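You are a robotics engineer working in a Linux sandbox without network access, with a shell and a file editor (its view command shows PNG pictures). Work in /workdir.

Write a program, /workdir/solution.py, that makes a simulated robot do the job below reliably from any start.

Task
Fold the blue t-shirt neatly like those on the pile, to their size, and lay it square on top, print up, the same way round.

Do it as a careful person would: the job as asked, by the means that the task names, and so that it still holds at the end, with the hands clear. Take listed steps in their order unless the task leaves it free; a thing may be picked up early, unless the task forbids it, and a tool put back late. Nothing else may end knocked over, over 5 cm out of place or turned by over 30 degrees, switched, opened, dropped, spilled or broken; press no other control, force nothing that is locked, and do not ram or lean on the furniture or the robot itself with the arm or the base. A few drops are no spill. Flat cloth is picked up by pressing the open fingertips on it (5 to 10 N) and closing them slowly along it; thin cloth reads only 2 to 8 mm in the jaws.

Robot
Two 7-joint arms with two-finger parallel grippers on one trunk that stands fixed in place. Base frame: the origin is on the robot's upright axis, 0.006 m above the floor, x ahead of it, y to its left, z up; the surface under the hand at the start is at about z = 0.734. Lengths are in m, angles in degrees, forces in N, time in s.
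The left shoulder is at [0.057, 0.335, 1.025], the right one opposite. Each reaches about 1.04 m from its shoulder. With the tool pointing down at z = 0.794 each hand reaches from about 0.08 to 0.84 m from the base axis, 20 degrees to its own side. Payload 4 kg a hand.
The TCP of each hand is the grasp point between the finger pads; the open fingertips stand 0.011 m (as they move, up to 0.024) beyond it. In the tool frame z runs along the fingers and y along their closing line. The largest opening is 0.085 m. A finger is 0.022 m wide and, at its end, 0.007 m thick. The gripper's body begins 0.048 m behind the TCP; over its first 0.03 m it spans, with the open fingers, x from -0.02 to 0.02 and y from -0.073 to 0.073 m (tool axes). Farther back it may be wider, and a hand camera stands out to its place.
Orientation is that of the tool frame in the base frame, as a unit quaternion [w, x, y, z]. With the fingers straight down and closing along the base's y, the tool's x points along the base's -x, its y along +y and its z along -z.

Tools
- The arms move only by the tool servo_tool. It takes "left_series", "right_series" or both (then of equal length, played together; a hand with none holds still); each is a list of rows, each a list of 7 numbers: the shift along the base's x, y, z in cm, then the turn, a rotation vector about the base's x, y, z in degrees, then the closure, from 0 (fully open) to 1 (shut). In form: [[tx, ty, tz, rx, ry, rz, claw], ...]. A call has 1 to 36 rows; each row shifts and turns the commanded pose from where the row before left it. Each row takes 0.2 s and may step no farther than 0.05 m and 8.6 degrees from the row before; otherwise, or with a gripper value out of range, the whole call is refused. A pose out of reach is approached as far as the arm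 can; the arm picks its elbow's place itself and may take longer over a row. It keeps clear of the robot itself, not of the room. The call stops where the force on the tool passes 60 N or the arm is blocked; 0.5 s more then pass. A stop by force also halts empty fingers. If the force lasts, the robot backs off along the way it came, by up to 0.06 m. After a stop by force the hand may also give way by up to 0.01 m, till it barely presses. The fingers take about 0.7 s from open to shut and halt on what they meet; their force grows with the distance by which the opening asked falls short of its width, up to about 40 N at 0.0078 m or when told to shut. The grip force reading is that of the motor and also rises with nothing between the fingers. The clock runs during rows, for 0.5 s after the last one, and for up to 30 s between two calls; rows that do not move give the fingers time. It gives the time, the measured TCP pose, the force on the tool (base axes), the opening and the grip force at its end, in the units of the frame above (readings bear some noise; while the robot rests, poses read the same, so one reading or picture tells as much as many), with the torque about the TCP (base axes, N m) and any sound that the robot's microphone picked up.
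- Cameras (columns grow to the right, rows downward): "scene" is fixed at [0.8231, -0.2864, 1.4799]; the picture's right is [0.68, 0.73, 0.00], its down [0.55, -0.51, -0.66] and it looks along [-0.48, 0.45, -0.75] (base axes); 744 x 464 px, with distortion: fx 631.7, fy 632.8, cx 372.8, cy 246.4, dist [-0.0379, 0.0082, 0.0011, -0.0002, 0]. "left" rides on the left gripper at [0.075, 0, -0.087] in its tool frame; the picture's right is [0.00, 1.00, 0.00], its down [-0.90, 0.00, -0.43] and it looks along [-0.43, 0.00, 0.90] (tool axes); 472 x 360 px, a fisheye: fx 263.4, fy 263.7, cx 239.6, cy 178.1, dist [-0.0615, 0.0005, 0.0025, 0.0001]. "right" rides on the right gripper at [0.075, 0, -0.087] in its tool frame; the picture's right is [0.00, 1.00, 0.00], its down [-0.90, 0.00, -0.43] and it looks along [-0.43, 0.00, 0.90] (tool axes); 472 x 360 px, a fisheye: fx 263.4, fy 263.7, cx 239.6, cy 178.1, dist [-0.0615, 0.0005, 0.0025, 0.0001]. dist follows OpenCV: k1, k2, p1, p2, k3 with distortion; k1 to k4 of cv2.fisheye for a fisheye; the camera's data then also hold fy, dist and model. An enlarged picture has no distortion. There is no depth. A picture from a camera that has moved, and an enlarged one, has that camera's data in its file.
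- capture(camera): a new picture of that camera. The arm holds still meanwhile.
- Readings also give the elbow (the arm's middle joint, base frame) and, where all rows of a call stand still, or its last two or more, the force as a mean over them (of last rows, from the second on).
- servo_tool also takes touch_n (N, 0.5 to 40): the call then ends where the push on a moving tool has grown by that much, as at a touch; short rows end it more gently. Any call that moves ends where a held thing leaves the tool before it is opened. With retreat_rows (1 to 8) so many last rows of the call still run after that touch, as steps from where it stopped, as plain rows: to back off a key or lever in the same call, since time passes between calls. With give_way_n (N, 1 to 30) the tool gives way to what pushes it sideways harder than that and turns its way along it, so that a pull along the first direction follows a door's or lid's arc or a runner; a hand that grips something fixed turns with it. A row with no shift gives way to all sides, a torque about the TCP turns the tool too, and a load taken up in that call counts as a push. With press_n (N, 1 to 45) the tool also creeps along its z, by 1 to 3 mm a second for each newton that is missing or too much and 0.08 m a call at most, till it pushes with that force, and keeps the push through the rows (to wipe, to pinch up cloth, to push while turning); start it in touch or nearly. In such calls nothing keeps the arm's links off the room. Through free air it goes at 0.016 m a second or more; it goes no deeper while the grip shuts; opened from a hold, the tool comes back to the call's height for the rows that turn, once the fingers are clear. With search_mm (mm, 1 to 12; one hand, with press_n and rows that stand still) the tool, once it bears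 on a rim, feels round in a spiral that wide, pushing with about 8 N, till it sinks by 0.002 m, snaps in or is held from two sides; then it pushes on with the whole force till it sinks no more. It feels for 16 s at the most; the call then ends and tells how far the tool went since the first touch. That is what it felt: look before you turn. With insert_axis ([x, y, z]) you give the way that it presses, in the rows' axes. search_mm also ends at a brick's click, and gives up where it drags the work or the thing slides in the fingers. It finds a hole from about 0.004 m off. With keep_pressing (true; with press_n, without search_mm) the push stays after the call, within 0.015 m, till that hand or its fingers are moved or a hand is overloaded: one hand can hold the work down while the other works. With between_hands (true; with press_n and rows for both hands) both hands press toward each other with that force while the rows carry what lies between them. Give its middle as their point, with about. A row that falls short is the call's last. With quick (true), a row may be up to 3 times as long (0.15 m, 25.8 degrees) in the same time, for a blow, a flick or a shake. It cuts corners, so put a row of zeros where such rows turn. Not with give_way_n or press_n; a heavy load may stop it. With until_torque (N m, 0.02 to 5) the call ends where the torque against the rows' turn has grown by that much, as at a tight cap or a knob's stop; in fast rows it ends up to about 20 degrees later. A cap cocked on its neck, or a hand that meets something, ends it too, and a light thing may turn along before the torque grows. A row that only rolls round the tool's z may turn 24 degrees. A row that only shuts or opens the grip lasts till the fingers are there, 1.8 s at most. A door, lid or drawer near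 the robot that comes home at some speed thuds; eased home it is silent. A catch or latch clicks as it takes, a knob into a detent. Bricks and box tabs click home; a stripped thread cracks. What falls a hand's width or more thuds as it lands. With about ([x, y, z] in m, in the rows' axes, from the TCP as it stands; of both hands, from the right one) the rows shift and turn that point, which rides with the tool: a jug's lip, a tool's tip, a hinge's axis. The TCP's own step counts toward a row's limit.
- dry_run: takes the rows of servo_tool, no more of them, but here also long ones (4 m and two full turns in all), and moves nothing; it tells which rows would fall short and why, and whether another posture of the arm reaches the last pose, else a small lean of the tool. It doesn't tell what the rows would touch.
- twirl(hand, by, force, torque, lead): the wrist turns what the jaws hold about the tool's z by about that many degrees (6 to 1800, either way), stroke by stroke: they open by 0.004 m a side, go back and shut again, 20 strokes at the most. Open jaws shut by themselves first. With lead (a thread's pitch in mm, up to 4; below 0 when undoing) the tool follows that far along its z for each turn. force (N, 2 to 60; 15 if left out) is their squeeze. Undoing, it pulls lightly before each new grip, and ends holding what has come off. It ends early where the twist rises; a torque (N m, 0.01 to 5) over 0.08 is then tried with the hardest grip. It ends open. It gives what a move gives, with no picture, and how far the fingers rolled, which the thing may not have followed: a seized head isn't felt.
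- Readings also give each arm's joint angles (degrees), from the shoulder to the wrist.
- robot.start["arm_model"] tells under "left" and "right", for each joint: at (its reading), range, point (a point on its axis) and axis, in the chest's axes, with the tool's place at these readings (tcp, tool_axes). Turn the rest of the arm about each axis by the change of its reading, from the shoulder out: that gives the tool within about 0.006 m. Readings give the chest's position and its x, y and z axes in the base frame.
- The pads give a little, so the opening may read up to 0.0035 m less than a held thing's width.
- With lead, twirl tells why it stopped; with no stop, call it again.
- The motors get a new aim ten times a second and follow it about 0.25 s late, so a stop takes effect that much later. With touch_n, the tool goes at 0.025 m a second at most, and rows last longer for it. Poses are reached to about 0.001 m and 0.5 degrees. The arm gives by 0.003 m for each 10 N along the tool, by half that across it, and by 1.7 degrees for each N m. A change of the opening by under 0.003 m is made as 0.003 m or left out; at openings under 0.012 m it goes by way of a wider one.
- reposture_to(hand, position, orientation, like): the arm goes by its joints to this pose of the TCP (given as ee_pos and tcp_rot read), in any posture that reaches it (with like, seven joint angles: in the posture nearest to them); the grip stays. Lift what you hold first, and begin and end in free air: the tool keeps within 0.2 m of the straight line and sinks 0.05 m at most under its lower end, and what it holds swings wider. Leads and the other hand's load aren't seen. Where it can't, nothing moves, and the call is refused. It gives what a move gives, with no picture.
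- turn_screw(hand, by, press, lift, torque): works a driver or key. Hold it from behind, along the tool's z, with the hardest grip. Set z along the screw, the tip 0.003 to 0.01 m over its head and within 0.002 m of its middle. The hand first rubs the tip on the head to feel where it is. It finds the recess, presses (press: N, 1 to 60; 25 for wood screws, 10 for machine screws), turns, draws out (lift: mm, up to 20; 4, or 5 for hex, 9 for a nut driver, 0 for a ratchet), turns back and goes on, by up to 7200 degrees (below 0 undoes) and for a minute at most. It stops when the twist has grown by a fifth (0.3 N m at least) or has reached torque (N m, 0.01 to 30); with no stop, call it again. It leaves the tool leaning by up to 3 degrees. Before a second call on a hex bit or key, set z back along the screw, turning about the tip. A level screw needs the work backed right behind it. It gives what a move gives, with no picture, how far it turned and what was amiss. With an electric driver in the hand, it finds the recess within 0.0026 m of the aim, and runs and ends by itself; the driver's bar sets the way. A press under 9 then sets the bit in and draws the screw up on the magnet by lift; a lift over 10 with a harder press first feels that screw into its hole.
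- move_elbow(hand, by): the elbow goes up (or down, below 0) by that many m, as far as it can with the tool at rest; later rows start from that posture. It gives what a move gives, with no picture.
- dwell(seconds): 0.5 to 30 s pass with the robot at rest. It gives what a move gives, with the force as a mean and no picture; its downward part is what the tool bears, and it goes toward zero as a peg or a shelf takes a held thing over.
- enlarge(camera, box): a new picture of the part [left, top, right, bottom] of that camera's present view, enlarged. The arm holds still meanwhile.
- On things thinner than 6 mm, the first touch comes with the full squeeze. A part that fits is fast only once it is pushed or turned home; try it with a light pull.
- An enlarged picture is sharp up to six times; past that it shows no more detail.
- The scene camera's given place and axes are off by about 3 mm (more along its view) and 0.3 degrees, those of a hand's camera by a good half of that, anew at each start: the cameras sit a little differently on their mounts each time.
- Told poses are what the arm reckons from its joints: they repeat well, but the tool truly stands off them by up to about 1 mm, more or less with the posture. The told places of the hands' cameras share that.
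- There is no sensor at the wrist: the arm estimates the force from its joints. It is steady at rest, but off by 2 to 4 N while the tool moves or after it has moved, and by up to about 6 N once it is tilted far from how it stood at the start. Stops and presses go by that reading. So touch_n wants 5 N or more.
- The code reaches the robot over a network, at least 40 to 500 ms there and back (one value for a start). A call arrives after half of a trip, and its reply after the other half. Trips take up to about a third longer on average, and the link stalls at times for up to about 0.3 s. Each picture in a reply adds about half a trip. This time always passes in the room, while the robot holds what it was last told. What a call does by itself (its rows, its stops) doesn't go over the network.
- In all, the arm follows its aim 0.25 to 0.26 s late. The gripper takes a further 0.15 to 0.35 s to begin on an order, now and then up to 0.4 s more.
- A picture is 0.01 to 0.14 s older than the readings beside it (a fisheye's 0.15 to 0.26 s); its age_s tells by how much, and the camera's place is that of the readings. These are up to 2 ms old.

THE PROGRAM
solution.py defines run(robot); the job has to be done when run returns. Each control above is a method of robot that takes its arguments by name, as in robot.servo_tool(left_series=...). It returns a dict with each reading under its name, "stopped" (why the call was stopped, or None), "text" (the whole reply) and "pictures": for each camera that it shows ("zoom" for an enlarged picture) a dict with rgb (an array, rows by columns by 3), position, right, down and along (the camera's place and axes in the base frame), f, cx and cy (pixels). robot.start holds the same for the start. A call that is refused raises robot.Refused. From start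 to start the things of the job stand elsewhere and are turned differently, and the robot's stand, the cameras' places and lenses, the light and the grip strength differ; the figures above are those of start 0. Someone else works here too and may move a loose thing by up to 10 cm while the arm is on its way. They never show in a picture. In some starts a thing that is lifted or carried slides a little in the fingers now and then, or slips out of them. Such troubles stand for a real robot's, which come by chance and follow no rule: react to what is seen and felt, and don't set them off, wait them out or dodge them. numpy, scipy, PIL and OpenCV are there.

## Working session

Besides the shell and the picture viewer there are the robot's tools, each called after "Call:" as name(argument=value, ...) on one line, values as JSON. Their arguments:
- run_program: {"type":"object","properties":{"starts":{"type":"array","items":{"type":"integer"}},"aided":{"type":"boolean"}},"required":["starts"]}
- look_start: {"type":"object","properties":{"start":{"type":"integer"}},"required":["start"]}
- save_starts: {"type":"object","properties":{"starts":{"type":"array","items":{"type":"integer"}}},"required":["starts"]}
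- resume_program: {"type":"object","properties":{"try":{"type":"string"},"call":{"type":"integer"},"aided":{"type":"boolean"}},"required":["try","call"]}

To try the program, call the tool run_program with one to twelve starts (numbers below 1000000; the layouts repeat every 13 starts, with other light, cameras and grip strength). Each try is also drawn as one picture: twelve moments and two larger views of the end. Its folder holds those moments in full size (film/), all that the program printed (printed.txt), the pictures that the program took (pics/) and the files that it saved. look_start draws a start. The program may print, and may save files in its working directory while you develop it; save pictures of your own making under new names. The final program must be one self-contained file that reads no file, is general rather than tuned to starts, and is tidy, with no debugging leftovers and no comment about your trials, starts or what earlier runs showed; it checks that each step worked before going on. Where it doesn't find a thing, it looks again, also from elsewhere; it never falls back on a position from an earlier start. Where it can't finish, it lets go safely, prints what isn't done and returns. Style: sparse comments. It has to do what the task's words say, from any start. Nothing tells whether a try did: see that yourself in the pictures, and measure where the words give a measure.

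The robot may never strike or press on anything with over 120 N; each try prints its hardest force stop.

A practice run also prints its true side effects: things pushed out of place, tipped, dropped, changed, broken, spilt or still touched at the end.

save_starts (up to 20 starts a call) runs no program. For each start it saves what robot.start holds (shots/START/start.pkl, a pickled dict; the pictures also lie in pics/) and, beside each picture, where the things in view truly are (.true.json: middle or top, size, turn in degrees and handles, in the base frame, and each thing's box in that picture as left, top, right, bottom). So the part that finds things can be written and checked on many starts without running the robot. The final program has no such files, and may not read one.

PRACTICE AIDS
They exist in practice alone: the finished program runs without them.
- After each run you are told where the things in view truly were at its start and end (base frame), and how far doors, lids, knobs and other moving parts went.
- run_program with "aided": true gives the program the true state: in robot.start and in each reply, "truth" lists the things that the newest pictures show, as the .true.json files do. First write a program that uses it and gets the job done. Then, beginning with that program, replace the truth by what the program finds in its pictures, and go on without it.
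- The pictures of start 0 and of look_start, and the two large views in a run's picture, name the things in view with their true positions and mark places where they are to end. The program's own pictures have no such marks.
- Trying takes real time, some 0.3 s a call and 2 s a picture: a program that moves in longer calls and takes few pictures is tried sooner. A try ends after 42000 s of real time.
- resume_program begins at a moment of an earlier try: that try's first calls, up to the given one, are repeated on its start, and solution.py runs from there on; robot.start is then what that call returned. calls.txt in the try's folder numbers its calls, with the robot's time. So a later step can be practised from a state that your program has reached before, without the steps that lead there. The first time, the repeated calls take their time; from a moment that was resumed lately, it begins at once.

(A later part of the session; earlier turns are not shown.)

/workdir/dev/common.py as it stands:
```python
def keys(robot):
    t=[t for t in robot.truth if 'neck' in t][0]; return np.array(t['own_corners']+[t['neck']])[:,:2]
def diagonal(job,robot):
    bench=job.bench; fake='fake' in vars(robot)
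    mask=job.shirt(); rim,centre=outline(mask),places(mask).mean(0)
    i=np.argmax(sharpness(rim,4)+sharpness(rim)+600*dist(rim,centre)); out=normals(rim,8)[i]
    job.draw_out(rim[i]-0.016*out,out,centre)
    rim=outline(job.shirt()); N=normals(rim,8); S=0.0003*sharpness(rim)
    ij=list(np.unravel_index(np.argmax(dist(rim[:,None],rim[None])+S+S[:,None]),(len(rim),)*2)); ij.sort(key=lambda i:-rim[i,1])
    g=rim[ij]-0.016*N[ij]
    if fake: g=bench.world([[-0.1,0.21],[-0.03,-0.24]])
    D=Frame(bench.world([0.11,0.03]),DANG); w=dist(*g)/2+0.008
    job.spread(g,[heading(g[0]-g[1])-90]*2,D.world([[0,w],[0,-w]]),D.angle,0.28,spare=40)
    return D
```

View /workdir/v/m.png

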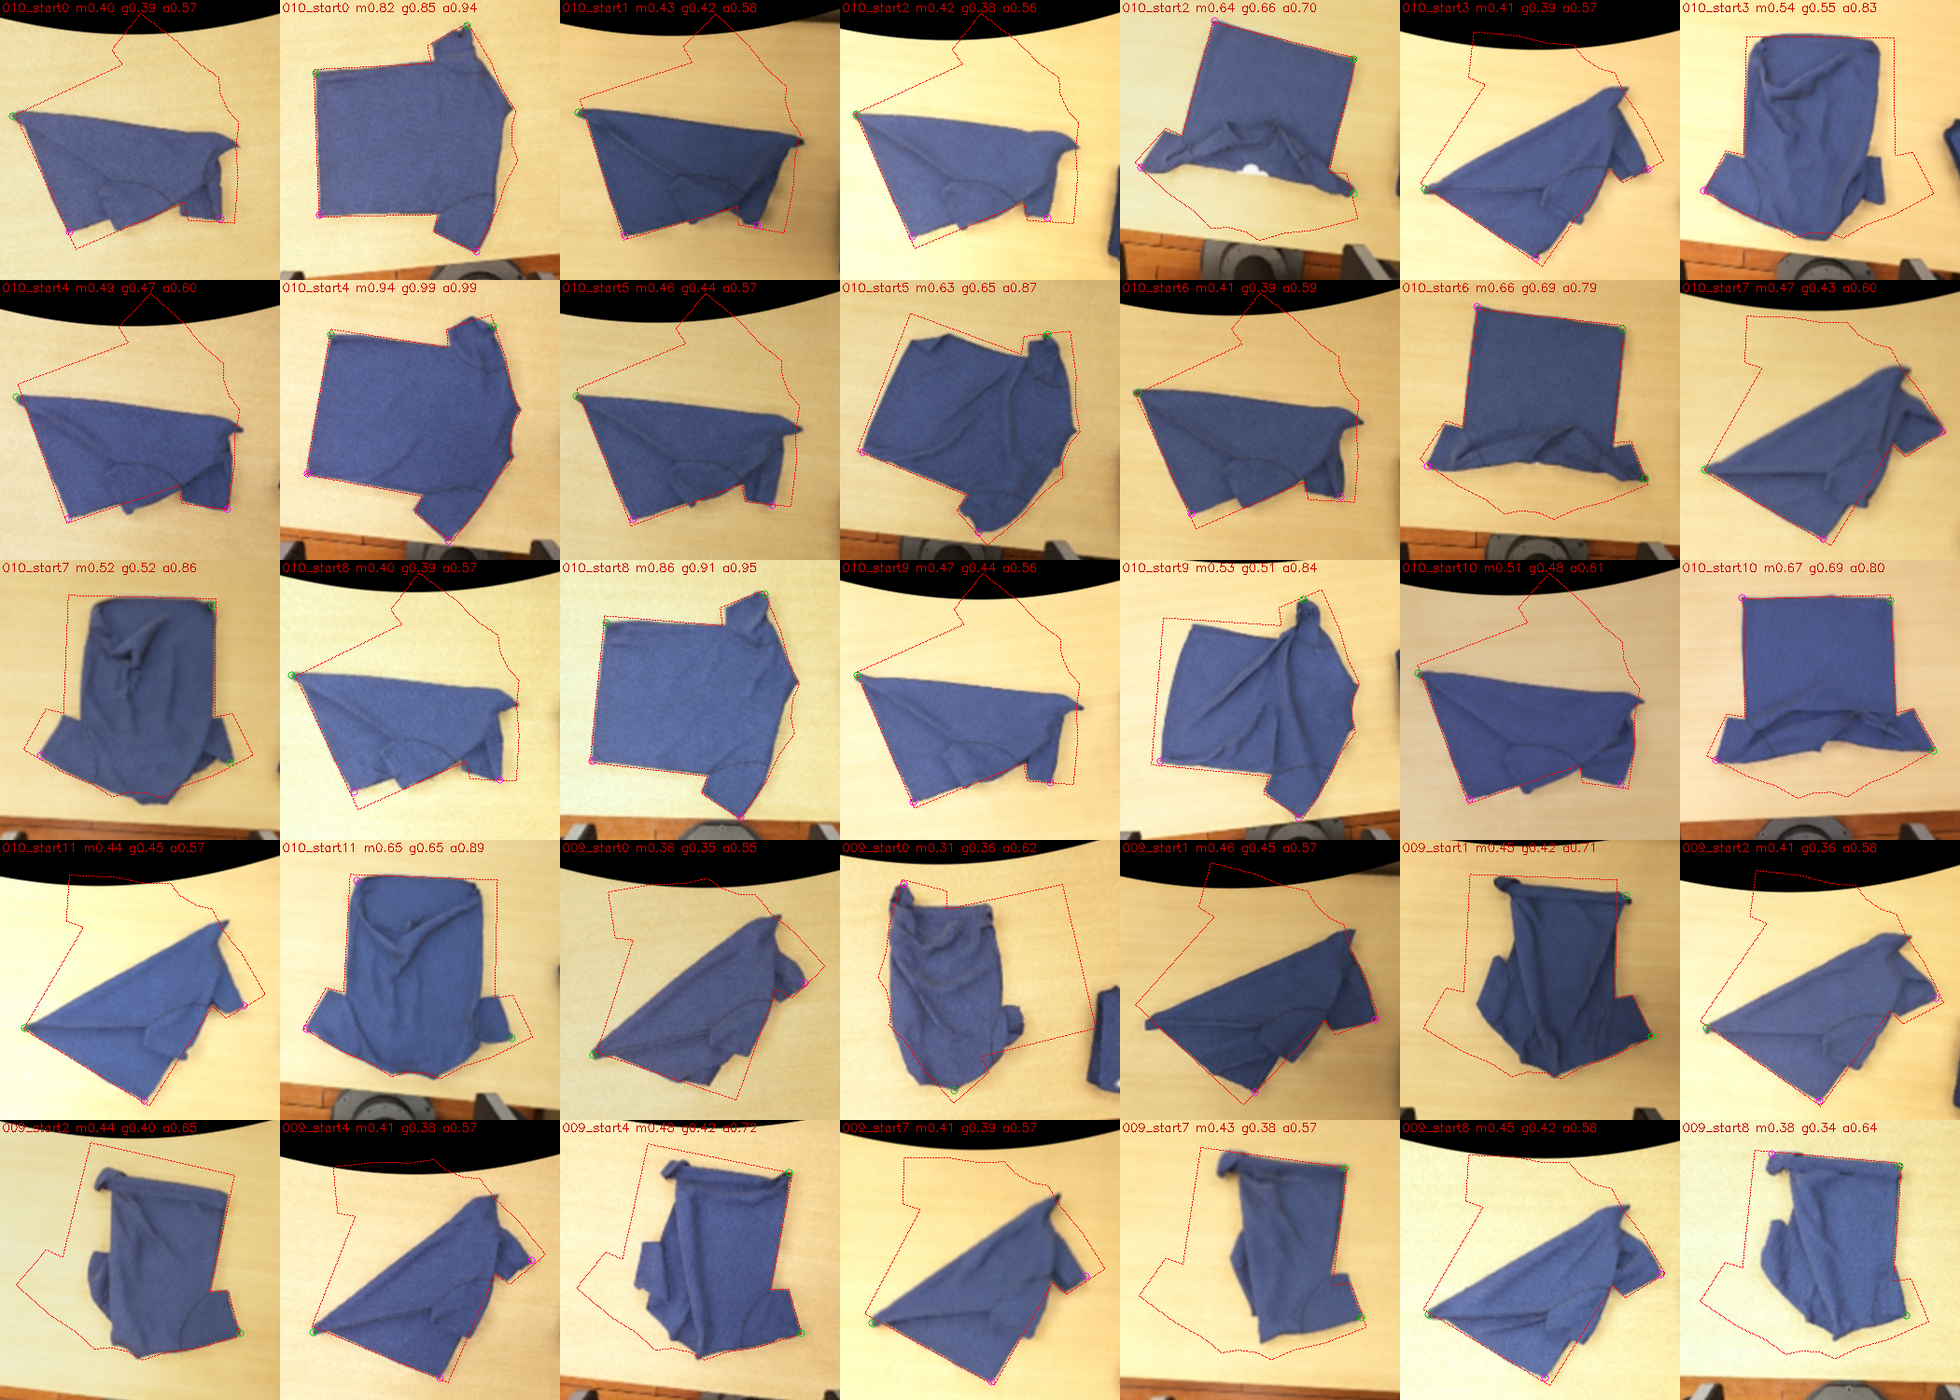

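```bash
cd /workdir && cat build.sh && cat src/a_see.py
```

```text
#!/bin/bash
# build.sh [experiment file]: joins src/*.py (and an experiment) into solution.py
cd /workdir; python3 - "$@" <<'PY'
import sys,glob
parts=[open(f).read().strip('\n') for f in sorted(glob.glob('src/[a-z]_*.py'))]
s='\n\n\n'.join(parts)+'\n'; open('dev/sol.py','w').write(s)
if len(sys.argv)>1:
    s+='\n\n'+open('dev/common.py').read()+open(sys.argv[1]).read()+'''

def run(robot):
    import sys,traceback; sys.path.insert(0,'/workdir/dev')
    from hook import Logged
    robot=Logged(robot); job=robot.job=Job(robot)
    try: experiment(job,robot.num,robot)
    except Exception as e:
        traceback.print_exc(file=sys.stdout); print(repr(e)[:200],file=robot.out)
'''
compile(s,'solution.py','exec'); open('solution.py','w').write(s)
PY
"""Spread a crumpled t-shirt, fold it like those on the pile and lay it on top."""
import itertools

import cv2
import numpy as np
from scipy import ndimage, optimize
from scipy.spatial import cKDTree
from scipy.spatial.transform import Rotation

HANDS = ("left", "right")
OTHER = {"left": "right", "right": "left"}
SIDE = {"left": 1.0, "right": -1.0}

CELL = 0.002                          # top views: rows run along x, columns along y
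ORIGIN = np.array([0.1, -1.0])
SHAPE = (560, 1000)


class Failure(Exception):
    pass


def unit(v):
    return v / (np.linalg.norm(v, axis=-1, keepdims=True) + 1e-12)


def heading(v):
    return np.degrees(np.arctan2(v[1], v[0]))


def towards(degrees):
    return np.array([np.cos(np.radians(degrees)), np.sin(np.radians(degrees))])


def left_of(v):
    return np.stack([-v[..., 1], v[..., 0]], -1)


def wrap(degrees):
    return (degrees + 180) % 360 - 180


def dist(a, b):
    return np.linalg.norm(np.subtract(a, b), axis=-1)


def over(value, limit):
    return np.maximum(value - limit, 0)


def minimise(residuals, guess, step, rounds=40):
    """Least squares for a function that takes a batch of guesses."""
    best = np.array(guess, float)
    dampings = np.array([1e-4, 1e-2, 0.1, 1, 10, 100])
    for _ in range(rounds):
        r = residuals(np.vstack([best, best + np.diag(np.broadcast_to(step, best.shape))]))
        slopes, before = r[1:] - r[0], (r[0] ** 2).sum()
        normal = slopes @ slopes.T
        scale = np.diag(np.diag(normal) + 1e-12)
        tries = np.array([best - step * np.linalg.solve(normal + d * scale, slopes @ r[0]) for d in dampings])
        costs = (residuals(tries) ** 2).sum(1)
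        if costs.min() > 0.999 * before:
            return before, best
        best = tries[costs.argmin()]
    return costs.min(), best


class Frame:
    """A place and a heading on the table."""

    def __init__(self, origin, angle):
        self.origin, self.angle = np.array(origin, float), float(angle)
        self.x = towards(angle)
        self.y = left_of(self.x)

    def world(self, p):
        return self.origin + np.asarray(p, float) @ np.array([self.x, self.y])

    def local(self, p):
        return (np.asarray(p, float) - self.origin) @ np.array([self.x, self.y]).T


# ---------------------------------------------------------------- seeing

def project(pic, points):
    d = points - pic["position"]
    x, y, z = d @ pic["right"], d @ pic["down"], d @ pic["along"]
    r = np.hypot(x, y) + 1e-12
    angle = np.arctan2(r, z)
    k = pic.get("dist", np.zeros(5))
    if pic.get("model") == "fisheye":
        radius = angle * np.polyval([k[3], k[2], k[1], k[0], 1], angle ** 2)
    else:
        t = np.tan(np.minimum(angle, 1.1))
        radius = t * np.polyval([k[4], k[1], k[0], 1], t ** 2)
    u = pic["f"] * x * radius / r + pic["cx"]
    v = pic.get("fy", pic["f"]) * y * radius / r + pic["cy"]
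    return u.astype(np.float32), v.astype(np.float32), angle


def cells(points):
    index = np.round((np.asarray(points) - ORIGIN) / CELL).astype(int)
    return tuple(np.moveaxis(np.clip(index, 0, np.array(SHAPE) - 1), -1, 0))


def places(mask):
    return np.argwhere(mask) * CELL + ORIGIN


def area(mask):
    return mask.sum() * CELL ** 2


def grow(mask, by):
    if by < 0:
        return ~grow(~mask, -by)
    return cv2.distanceTransform((~mask).astype(np.uint8), cv2.DIST_L2, 5) <= by / CELL


def fill(polygon):
    mask = np.zeros(SHAPE, np.uint8)
    corners = np.round((np.asarray(polygon) - ORIGIN)[:, ::-1] / CELL * 16).astype(np.int32)
    return cv2.fillPoly(mask, [corners], 1, shift=4) > 0


def blobs(mask, least):
    labels, count = ndimage.label(mask)
    sizes = np.bincount(labels.ravel())[1:] * CELL ** 2
    return [labels == i + 1 for i in np.argsort(-sizes) if sizes[i] >= least]


def resample(loop, step):
    loop = np.vstack([loop, loop[:1]])
    s = np.r_[0, np.cumsum(dist(loop[1:], loop[:-1]))]
    t = np.linspace(0, s[-1], max(int(s[-1] / step), 8), endpoint=False)
    return np.stack([np.interp(t, s, loop[:, i]) for i in range(2)], 1)


def outline(mask, step=0.003):
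    """The rim of a blob, anticlockwise in even steps."""
    loops, _ = cv2.findContours(mask.astype(np.uint8), cv2.RETR_EXTERNAL, cv2.CHAIN_APPROX_NONE)
    loop = max(loops, key=len)[:, 0, ::-1] * CELL + ORIGIN
    if cv2.contourArea(loop.astype(np.float32), True) < 0:
        loop = loop[::-1]
    loop = resample(ndimage.gaussian_filter1d(loop, 1.0, axis=0, mode="wrap"), step)
    return loop + normals(loop) * CELL / 2


def normals(loop, span=2):
    return -left_of(unit(np.roll(loop, -span, 0) - np.roll(loop, span, 0)))


def sharpness(rim, span=8):
    ahead, behind = unit(np.roll(rim, -span, 0) - rim), unit(rim - np.roll(rim, span, 0))
    return np.degrees(np.arctan2((left_of(behind) * ahead).sum(1), (behind * ahead).sum(1)))


class View:
    """A picture redrawn as the plane at height z, seen from above."""

    def __init__(self, pic, z):
        self.pic, self.z = pic, z
        grid = np.moveaxis(np.indices(SHAPE), 0, -1) * CELL + ORIGIN
        u, v, angle = project(pic, np.dstack([grid, np.full(SHAPE, z)]))
        rows, columns = pic["rgb"].shape[:2]
        self.seen = (angle < 1.02) & (u > 1) & (v > 1) & (u < columns - 2) & (v < rows - 2)
        self.rgb = cv2.remap(pic["rgb"].astype(np.float32), u, v, cv2.INTER_LINEAR)
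        red, green, blue = np.moveaxis(cv2.GaussianBlur(self.rgb, (0, 0), 0.7), -1, 0)
        self.blue = self.seen & (blue - red > 0.06 * (blue + red) + 2) & (blue > 1.08 * green)
        self.red = red

    def garments(self, within):
        """Blue patches, cut off halfway up their blurred edges."""
        core = ndimage.binary_opening(self.blue & within, iterations=2)
        window = np.ones((9, 9), np.uint8)
        low, high = cv2.erode(self.red, window), cv2.dilate(self.red, window)
        dark = (self.red < 0.45 * low + 0.55 * high) | (high < 1.5 * low)
        mask = ndimage.binary_opening(core | (grow(core, 0.006) & dark))
        return blobs(mask, 0.004)

    def smooth_region(self):
        light = np.log(cv2.GaussianBlur(self.rgb[..., 1], (0, 0), 1.5) + 10)
        smooth = self.seen & (np.hypot(*np.gradient(light)) < 0.012) & ~self.blue
        around = grow(self.blue & ndimage.binary_erosion(self.blue, iterations=10), 0.08)
        found = blobs(grow(smooth, -0.012), 0.05)
        return grow(max(found, key=lambda b: (b & around).sum()), 0.02) if found else None


class Table(Frame):
    """Its origin is on the near edge, straight ahead of the robot."""

    def __init__(self, views):
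        regions = [r for r in (v.smooth_region() for v in views) if r is not None]
        if not regions:
            raise Failure("the table was not found")
        points = places(np.any(regions, 0)).astype(np.float32)
        angle = (cv2.minAreaRect(points)[2] + 45) % 90 - 45
        low, high = np.percentile(Frame([0, 0], angle).local(points), [0.1, 99.9], axis=0)
        super().__init__(towards(angle) * low[0], angle)
        self.depth, self.right, self.left = high[0] - low[0], low[1], high[1]
        self.mask = fill(self.world([[0, self.right], [self.depth, self.right],
                                     [self.depth, self.left], [0, self.left]]))


def print_of(mask):
    """The light print enclosed by a blue patch."""
    holes = blobs(ndimage.binary_fill_holes(mask) & ~mask, 0.0002)
    return np.any(holes, 0) if holes else np.zeros(SHAPE, bool)


class Parcel(Frame):
    """The rectangle of a folded shirt; x points from the print to the collar."""

    def __init__(self, mask):
        self.mask, self.motif = ndimage.binary_fill_holes(mask), print_of(mask)
        self.rim = outline(mask)
        centre, size, angle = cv2.minAreaRect(self.rim.astype(np.float32))
        frame = Frame(centre, angle + (90 if size[1] > size[0] else 0))
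        if self.motif.any() and frame.local(places(self.motif).mean(0))[0] > 0:
            frame = Frame(centre, frame.angle + 180)
        p = frame.local(self.rim)
        middle = np.abs(p[:, 0]) < 0.35 * max(size)
        sides = [np.polyfit(*p[middle & (s * p[:, 1] > 0)].T, 1) for s in (1, -1)]
        slope, offset = np.mean(sides, 0)
        frame = Frame(frame.world([0, offset]), frame.angle + np.degrees(np.arctan(slope)))
        p = frame.local(self.rim)
        super().__init__(frame.world([(p[:, 0].min() + p[:, 0].max()) / 2, 0]), wrap(frame.angle))
        self.length, self.width = np.ptp(p[:, 0]), sides[0][1] - sides[1][1]
        self.fullness = area(self.mask) / (size[0] * size[1])


# A flat t-shirt: x runs from the hem to the collar.
HEM, ARMPIT, CUFF, SLEEVE, NECK = np.array([[0, 0.158], [0.253, 0.162], [0.245, 0.2], [0.333, 0.246], [0.43, 0.053]])
HALF_PATTERN = np.array([HEM, ARMPIT, CUFF, SLEEVE, [0.38, 0.16], [0.402, 0.1], NECK, [0.419, 0.02]])
PATTERN = resample(np.vstack([HALF_PATTERN * [1, -1], HALF_PATTERN[::-1]]), 0.003)


class Shirt(Frame):
    """The pattern, placed where it explains most of a blob's rim."""

    def __init__(self, mask):
        self.mask, self.motif = ndimage.binary_fill_holes(mask), print_of(mask)
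        self.rim, self.centre = outline(mask), places(mask).mean(0)
        self.outward, self.sharpness = normals(self.rim, 4), sharpness(self.rim)
        self.tree = cKDTree(np.c_[PATTERN, 0.02 * normals(PATTERN, 4)])
        guesses = sorted((self.vote(angle) for angle in range(0, 360, 6)), key=self.merit)[-12:]
        best = max((self.refine(guess) for guess in guesses), key=self.merit)
        super().__init__(best.origin, wrap(best.angle))
        self.gaps = cKDTree(self.rim).query(self.world(PATTERN))[0]

    def vote(self, angle):
        turned = Frame([0, 0], angle).world(PATTERN)
        i, j = np.nonzero(self.outward[::2] @ normals(turned, 4)[::2].T > 0.97)
        origins = self.rim[::2][i] - turned[::2][j]
        edges = np.linspace(-0.6, 0.6, 121)
        votes = np.histogram2d(*(origins - self.centre).T, edges)[0]
        peak = np.unravel_index(ndimage.gaussian_filter(votes, 1.2).argmax(), votes.shape)
        return Frame(self.centre + edges[list(peak)] + 0.005, angle)

    def match(self, frame):
        return self.tree.query(np.c_[frame.local(self.rim), 0.02 * Frame([0, 0], frame.angle).local(self.outward)])

    def merit(self, frame):
        beyond = ~grow(fill(frame.world(PATTERN)), 0.025)[cells(self.rim)]
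        return np.mean(np.exp(-(self.match(frame)[0] / 0.016) ** 2) - beyond)

    def refine(self, frame):
        for scale in np.geomspace(0.025, 0.01, 8):
            gaps, index = self.match(frame)
            p, n, weight = frame.local(self.rim), normals(PATTERN, 4)[index], 1 / (1 + (gaps / scale) ** 2)
            terms = np.c_[n, (left_of(p) * n).sum(1)] * weight[:, None]
            step = np.linalg.lstsq(terms, ((p - PATTERN[index]) * n).sum(1) * weight, rcond=None)[0]
            frame = Frame(frame.world(step[:2]), frame.angle + np.degrees(step[2]))
        return frame

    def corner(self, landmark, side, within):
        """The corner of the rim that stands for a corner of the pattern, if there is one."""
        away = dist(self.rim, self.world(landmark * [1, side]))
        i = np.argmax(np.where(away < within, self.sharpness - 500 * away, -np.inf))
        return self.rim[i] if away[i] < within and self.sharpness[i] > 45 else None
```

```bash
cd /workdir && cat src/b_move.py
```

```text
# ---------------------------------------------------------------- moving
# A pose is [x, y, z, yaw, lean towards x, lean towards y, closure].

HALF = 0.5
CLEAR = np.array([0, 0, 0.14])
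HAND_BALLS = np.array([[0, 0, 0.005, 0.022], [0, 0.045, -0.06, 0.026], [0, -0.045, -0.06, 0.026],
                       [0, 0, -0.115, 0.048], [0.07, 0, -0.105, 0.036], [0, 0, -0.2, 0.048]])
RADII = np.r_[HAND_BALLS[:, 3], 0.06, 0.065, 0.07, 0.08, 0.07, 0.06]


class Slipped(Failure):
    pass


def tool_axes(yaw, lean):
    way, angle = unit(lean), np.radians(dist(lean, 0))[..., None]
    ahead = np.moveaxis(towards(yaw), 0, -1)
    axes = []
    for level in (-ahead, left_of(ahead)):
        part = (level * way).sum(-1, keepdims=True)
        axes.append(np.concatenate([level + part * (np.cos(angle) - 1) * way, part * np.sin(angle)], -1))
    return np.stack(axes + [np.concatenate([way * np.sin(angle), -np.cos(angle)], -1)], -2)


def orientation(pose):
    return Rotation.from_matrix(tool_axes(pose[3], pose[4:6]).T)


def servo_rows(poses):
    return [[*(100 * (b[:3] - a[:3])).tolist(),
             *(orientation(b) * orientation(a).inv()).as_rotvec(degrees=True).tolist(),
             float(np.clip(b[6], 0, 1))] for a, b in zip(poses[:-1], poses[1:])]


def fingertip(closure):
    """How far the fingertips stand beyond the TCP."""
    return np.interp(closure, [0, 0.2, 0.3, 0.5, 0.6, 0.8, 1],
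                     [0.011, 0.016, 0.0183, 0.0218, 0.0228, 0.0242, 0.0245])


class Arm:
    def __init__(self, model, chest):
        self.at, self.range = np.radians(model["at"]), np.radians(model["range"])
        self.points, self.axes = np.array(model["point"]) + chest, unit(np.array(model["axis"]))
        self.tcp = np.array(model["tcp"]) + chest
        self.tool = Rotation.from_matrix(np.array(model["tool_axes"]).T).as_matrix()
        self.shoulder, elbow, wrist = self.points[[1, 3, 5]]
        self.upper, self.fore, self.hand = dist([self.shoulder, elbow, wrist], [elbow, wrist, self.tcp])

    def forward(self, joints):
        turn, shift, points, axes = np.eye(3), np.zeros(3), [], []
        steps = Rotation.from_rotvec(self.axes * (joints - self.at)[:, None]).as_matrix()
        for step, point, axis in zip(steps, self.points, self.axes):
            points.append(turn @ point + shift)
            axes.append(turn @ axis)
            turn, shift = turn @ step, shift + turn @ (point - step @ point)
        return turn @ self.tcp + shift, turn @ self.tool, np.array(points), np.array(axes)

    def joints(self, pose):
        """Joint angles for a pose, with the elbow straight up."""
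        goal = orientation(pose).as_matrix()
        azimuth = heading(pose[:3] - self.hand * goal[:, 2] - self.shoulder)
        q = np.radians([azimuth * self.axes[0, 2], 30, 0, 80, 0, 60, 0])
        for _ in range(60):
            tcp, tool, points, axes = self.forward(q)
            error = np.r_[pose[:3] - tcp, 0.3 * Rotation.from_matrix(goal @ tool.T).as_rotvec()]
            jacobian = np.vstack([np.cross(axes, tcp - points).T, 0.3 * axes.T])
            jacobian[:, 2] = 0
            step = jacobian.T @ np.linalg.solve(jacobian @ jacobian.T + 1e-4 * np.eye(6), error)
            q = np.clip(q + step / max(1, np.abs(step).max() / 0.3), *self.range.T)
        return np.degrees(q)

    def shape(self, tcp, axes):
        """Centres of balls round the arm with its elbow up, and how much it strains there."""
        along = axes[..., 2, :]
        wrist = tcp - self.hand * along
        reach, out = dist(wrist, self.shoulder)[..., None], unit(wrist - self.shoulder)
        foot = (self.upper ** 2 - self.fore ** 2 + reach ** 2) / (2 * reach)
        up = unit(np.array([0, 0, 1]) - out * out[..., 2:])
        elbow = self.shoulder + foot * out + np.sqrt(over(self.upper ** 2, foot ** 2)) * up
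        bend = np.degrees(np.arccos(np.clip((unit(wrist - elbow) * along).sum(-1, keepdims=True), -1, 1)))
        ahead = ((elbow - self.shoulder)[..., :2] * unit(out[..., :2])).sum(-1, keepdims=True)
        strain = np.concatenate([200 * over(reach, self.upper + self.fore - 0.05), 200 * over(0.3, reach),
                                 over(bend, 100) / 3, 30 * over(0.13, ahead)], -1)
        links = [a + t * (b - a) for a, b in ((wrist, elbow), (elbow, self.shoulder)) for t in (0, 0.33, 0.66)]
        return np.concatenate([tcp[..., None, :] + HAND_BALLS[:, :3] @ axes, np.stack(links, -2)], -2), strain

    def easy_yaw(self, xy):
        return 180 + heading((xy[..., :2] - self.shoulder[:2]).T)


class Track:
    """The way of one pinch, as x, y and height of the fingertips; it takes hold at the first point.

    across: heading of the closing line, kept to within about `spare` degrees;
    turn and tilt: the change of yaw and the wanted lean at each point."""

    def __init__(self, points, across, spare=60, turn=0, tilt=0):
        self.across, self.spare = across, spare
        self.points = np.vstack([points[0] + CLEAR, points, points[-1] + CLEAR])
        self.turn = np.pad(np.broadcast_to(turn, len(points)), 1, "edge")
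        self.tilt = np.pad(np.broadcast_to(tilt, (len(points), 2)), ((1, 1), (0, 0)))


class Rig:
    """The two arms, addressed by fingertip place and height over the table."""

    def __init__(self, robot):
        self.robot, self.state = robot, robot.start
        chest = np.array(robot.start["chest position"])
        self.arms = {h: Arm(robot.start["arm_model"][h], chest) for h in HANDS}
        self.aim = {h: np.array([0, 0, 0, 180, 0, 0, 0.0]) for h in HANDS}
        self.z = 0.735                # nominal until the table has been touched
        for hand in HANDS:
            self.aim[hand] = self.measured(hand)

    def measured(self, hand):
        w, x, y, z = self.state[hand + "_tcp_rot"]
        rotation = Rotation.from_quat([x, y, z, w])
        along = rotation.apply([0, 0, 1])
        lean = unit(along[:2]) * np.degrees(np.arccos(np.clip(-along[2], -1, 1)))
        pose = np.r_[self.state[hand + "_ee_pos"], self.aim[hand][3], lean, self.aim[hand][6]]
        pose[3] -= (orientation(pose).inv() * rotation).as_rotvec(degrees=True)[2]
        return pose

    def pose(self, point, yaw, lean=(0, 0), closure=1.0):
        """Shut fingertips over the point, the hand's lowest part at its height."""
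        axes, tip = tool_axes(yaw, np.array(lean, float)), fingertip(closure)
        parts = np.array([[0.011, 0.0425 * (1 - closure) + 0.007, tip], [0.02, 0.073, -0.048],
                          [0.085, 0.045, -0.075]])
        drop = (parts @ [abs(axes[0, 2]), abs(axes[1, 2]), -axes[2, 2]]).max()
        centre = -fingertip(1) * axes[2, 2]
        drop += (centre - drop) * np.clip(point[2] / 0.15, 0, 1)
        return np.r_[point[:2] - fingertip(1) * axes[2, :2], self.z + point[2] + drop, yaw, lean, closure]

    def shifted(self, hand, by=(0, 0, 0), closure=None):
        pose = self.aim[hand] + np.r_[by, 0, 0, 0, 0]
        pose[6] = pose[6] if closure is None else closure
        return pose

    def postures(self, tracks, yaws):
        """Yaws and leans that keep the arms within reach and clear of each other along their tracks."""
        count = len(next(iter(tracks.values())).points)

        def unpack(x):
            for hand, part in zip(tracks, np.split(x, len(tracks), -1)):
                yield hand, part[..., :1] + tracks[hand].turn, part[..., 1:].reshape(*x.shape[:-1], count, 2)

        def residuals(x):
            parts, balls = [], []
            for (hand, yaw, lean), first in zip(unpack(x), yaws):
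                track, arm, axes = tracks[hand], self.arms[hand], tool_axes(yaw, lean)
                centres, strain = arm.shape(track.points + [0, 0, self.z] - fingertip(1) * axes[..., 2, :], axes)
                most = 45 + 150 * track.points[:, 2]
                parts += [strain, (lean - track.tilt) / 30, np.diff(lean - track.tilt, axis=1) / 15,
                          (yaw[:, 0] - first) / track.spare, 100 * axes[:, 1, 1, 2], over(dist(lean, 0), most) / 3,
                          over(np.abs(yaw - arm.easy_yaw(track.points)), 130) / 5]
                balls.append(centres)
            if len(balls) == 2:
                gaps = dist(balls[0][..., None, :], balls[1][..., None, :, :]) - RADII - RADII[:, None]
                parts.append(150 * over(0.035, gaps.min(-1)))
            return np.hstack([p.reshape(len(x), -1) for p in parts])

        cost, best = minimise(residuals, np.hstack([np.r_[yaw, np.zeros(2 * count)] for yaw in yaws]), 0.05)
        return cost, {h: list(zip(tracks[h].points, yaw, lean)) for h, yaw, lean in unpack(best)}

    def plan(self, tracks, hands=None):
        """Cost and steps (point, yaw, lean) by hand, for the best sharing of one or two tracks."""
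        options = []
        for order in [hands] if hands else itertools.permutations(HANDS, len(tracks)):
            choices = []
            for hand, track in zip(order, tracks):
                easy = np.mean(self.arms[hand].easy_yaw(track.points) - track.turn)
                offs = wrap(track.across + np.array([90, 270]) - easy)
                choices.append([(easy + off, abs(off) / 100) for off in offs if abs(off) < 135])
            for choice in itertools.product(*choices):
                yaws, twists = zip(*choice)
                cost, steps = self.postures(dict(zip(order, tracks)), yaws)
                options.append((cost + sum(twists), steps))
        return min(options, key=lambda option: option[0])

    def move(self, ways, speed=0.24, **options):
        """Pass through waypoints, each a dict of poses by hand. Tells why it stopped, if it did."""
        hands = [h for h in HANDS if any(h in way for way in ways)]
        if speed > 0.25:
            options["quick"] = True
        turn = 14 if speed > 0.25 else 8.3
        track = [np.array([self.aim[h] for h in hands])]
        for way in ways:
            start = track[-1]
            change = np.array([way.get(h, pose) for h, pose in zip(hands, start)]) - start
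            need = max(dist(change[:, :3], 0).max() / (0.2 * speed), dist(change[:, 3:6], 0).max() / turn)
            count = max(1, int(np.ceil(need)))
            while any(dist(row[3:6], 0) > turn + 0.2 for s, c in zip(start, change)
                      for row in servo_rows([s + c * i / count for i in range(count + 1)])):
                count += 1
            track += [start + change * (i + 1) / count for i in range(count)]
        track = np.array(track)
        for first in range(0, len(track) - 1, 36):
            part = track[first:first + 37]
            series = {h + "_series": servo_rows(part[:, i]) for i, h in enumerate(hands)}
            self.state = self.robot.servo_tool(**series, **options)
            trouble = self.state["stopped"] or next((k for k in self.state if "out of reach" in k), None)
            for i, hand in enumerate(hands):
                self.aim[hand] = part[-1, i]
                free = self.aim[hand][2] > self.z + 0.1
                off = dist(self.aim[hand][:3], self.state[hand + "_ee_pos"]) > 0.003
                if trouble or "press_n" in options or (free and off):
                    self.aim[hand] = self.measured(hand)
            if trouble:
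                return trouble
        return None

    def go(self, ways, speed=0.24, **options):
        trouble = self.move(ways, speed, **options)
        if trouble:
            raise Failure(trouble)

    def reposture(self, hand, pose):
        x, y, z, w = orientation(pose).as_quat().tolist()
        self.state = self.robot.reposture_to(hand=hand, position=pose[:3].tolist(), orientation=[w, x, y, z],
                                             like=self.arms[hand].joints(pose).tolist())
        self.aim[hand][:6] = pose[:6]
        if self.state["stopped"]:
            self.aim[hand] = self.measured(hand)
            raise Failure(self.state["stopped"])

    def raise_elbow(self, hand):
        if abs(wrap(self.state[hand + "_joint angles"][2])) > 30:
            self.reposture(hand, self.aim[hand].copy())

    def view(self, hand, height=0.005):
        return View(self.robot.capture(camera=hand)["pictures"][hand], self.z + height)

    def feel_table(self, hand, xy):
        def at(height):
            return {hand: self.pose(np.r_[xy, height], self.arms[hand].easy_yaw(xy), closure=HALF)}

        self.go([at(0.15), at(0.04)])
        if not self.move([at(-0.04)], 0.012, touch_n=6):
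            raise Failure("the table was not felt")
        self.go([{hand: self.aim[hand]}] * 8, press_n=6)
        height = self.state[hand + "_ee_pos"][2] - fingertip(HALF)
        self.go([{hand: self.shifted(hand, [0, 0, 0.12])}])
        return height

    def holds(self, hand):
        return 0.0007 < self.state[hand + "_gripper_width"] < 0.035

    def check(self, hands):
        if not all(self.holds(h) for h in hands):
            raise Slipped("the cloth is not in the fingers")

    def way(self, steps, index, closure=1.0, rise=0.0):
        return {h: self.pose(s[index][0] + [0, 0, rise], *s[index][1:], closure) for h, s in steps.items()}

    def pinch(self, steps, closure=HALF):
        self.go([self.way(steps, 0, closure)], 0.4)
        for hand in steps:
            self.raise_elbow(hand)
        self.go([self.way(steps, 1, closure, rise) for rise in (0.04, 0.008, 0.001)])
        try:
            self.go([{h: self.aim[h] for h in steps}] * 4, press_n=6, insert_axis=[0, 0, -1])
        except self.robot.Refused:
            for h in steps:
                self.go([{h: self.aim[h]}] * 4, press_n=6)
        level = self.way(steps, 1, closure)
        offsets = {h: min(self.aim[h][2] - level[h][2], 0.006) for h in steps}
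        print("offsets", np.round([1000 * o for o in offsets.values()], 1), [round(dist(level[h][4:6], 0)) for h in steps])
        ways = []
        for i, shut in enumerate(np.r_[np.linspace(closure, 1, 5), 1]):
            ways.append(self.way(steps, 1, shut))
            for hand, pose in ways[-1].items():
                pose[:3] += np.r_[0.0006 * (-1) ** i * towards(pose[3]), offsets[hand] - 0.001]
        self.go(ways)
        self.check(steps)

    def follow(self, steps, first=2, last=-1, speed=0.24):
        indices = range(len(next(iter(steps.values()))))[first:last]
        self.go([self.way(steps, i) for i in indices], speed)
        self.check(steps)

    def shake(self, steps, index, times=3):
        if len(steps) == 1:
            self.raise_elbow(*steps)
        if self.move([self.way(steps, index, rise=rise) for rise in (-0.09, 0) * times], 0.6):
            self.go([self.way(steps, index)])
        self.check(steps)

    def release(self, steps, closure=0.65):
        ways = [{h: self.shifted(h, [0, 0, rise] - orientation(self.aim[h]).apply([0, 0, back]), closure)
                 for h in steps} for back, rise in ((0.001, 0), (0.002, 0), (0.003, 0), (0.004, 0), (0.025, 0.01))]
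        self.go(ways + [self.way(steps, -1, closure)])
```

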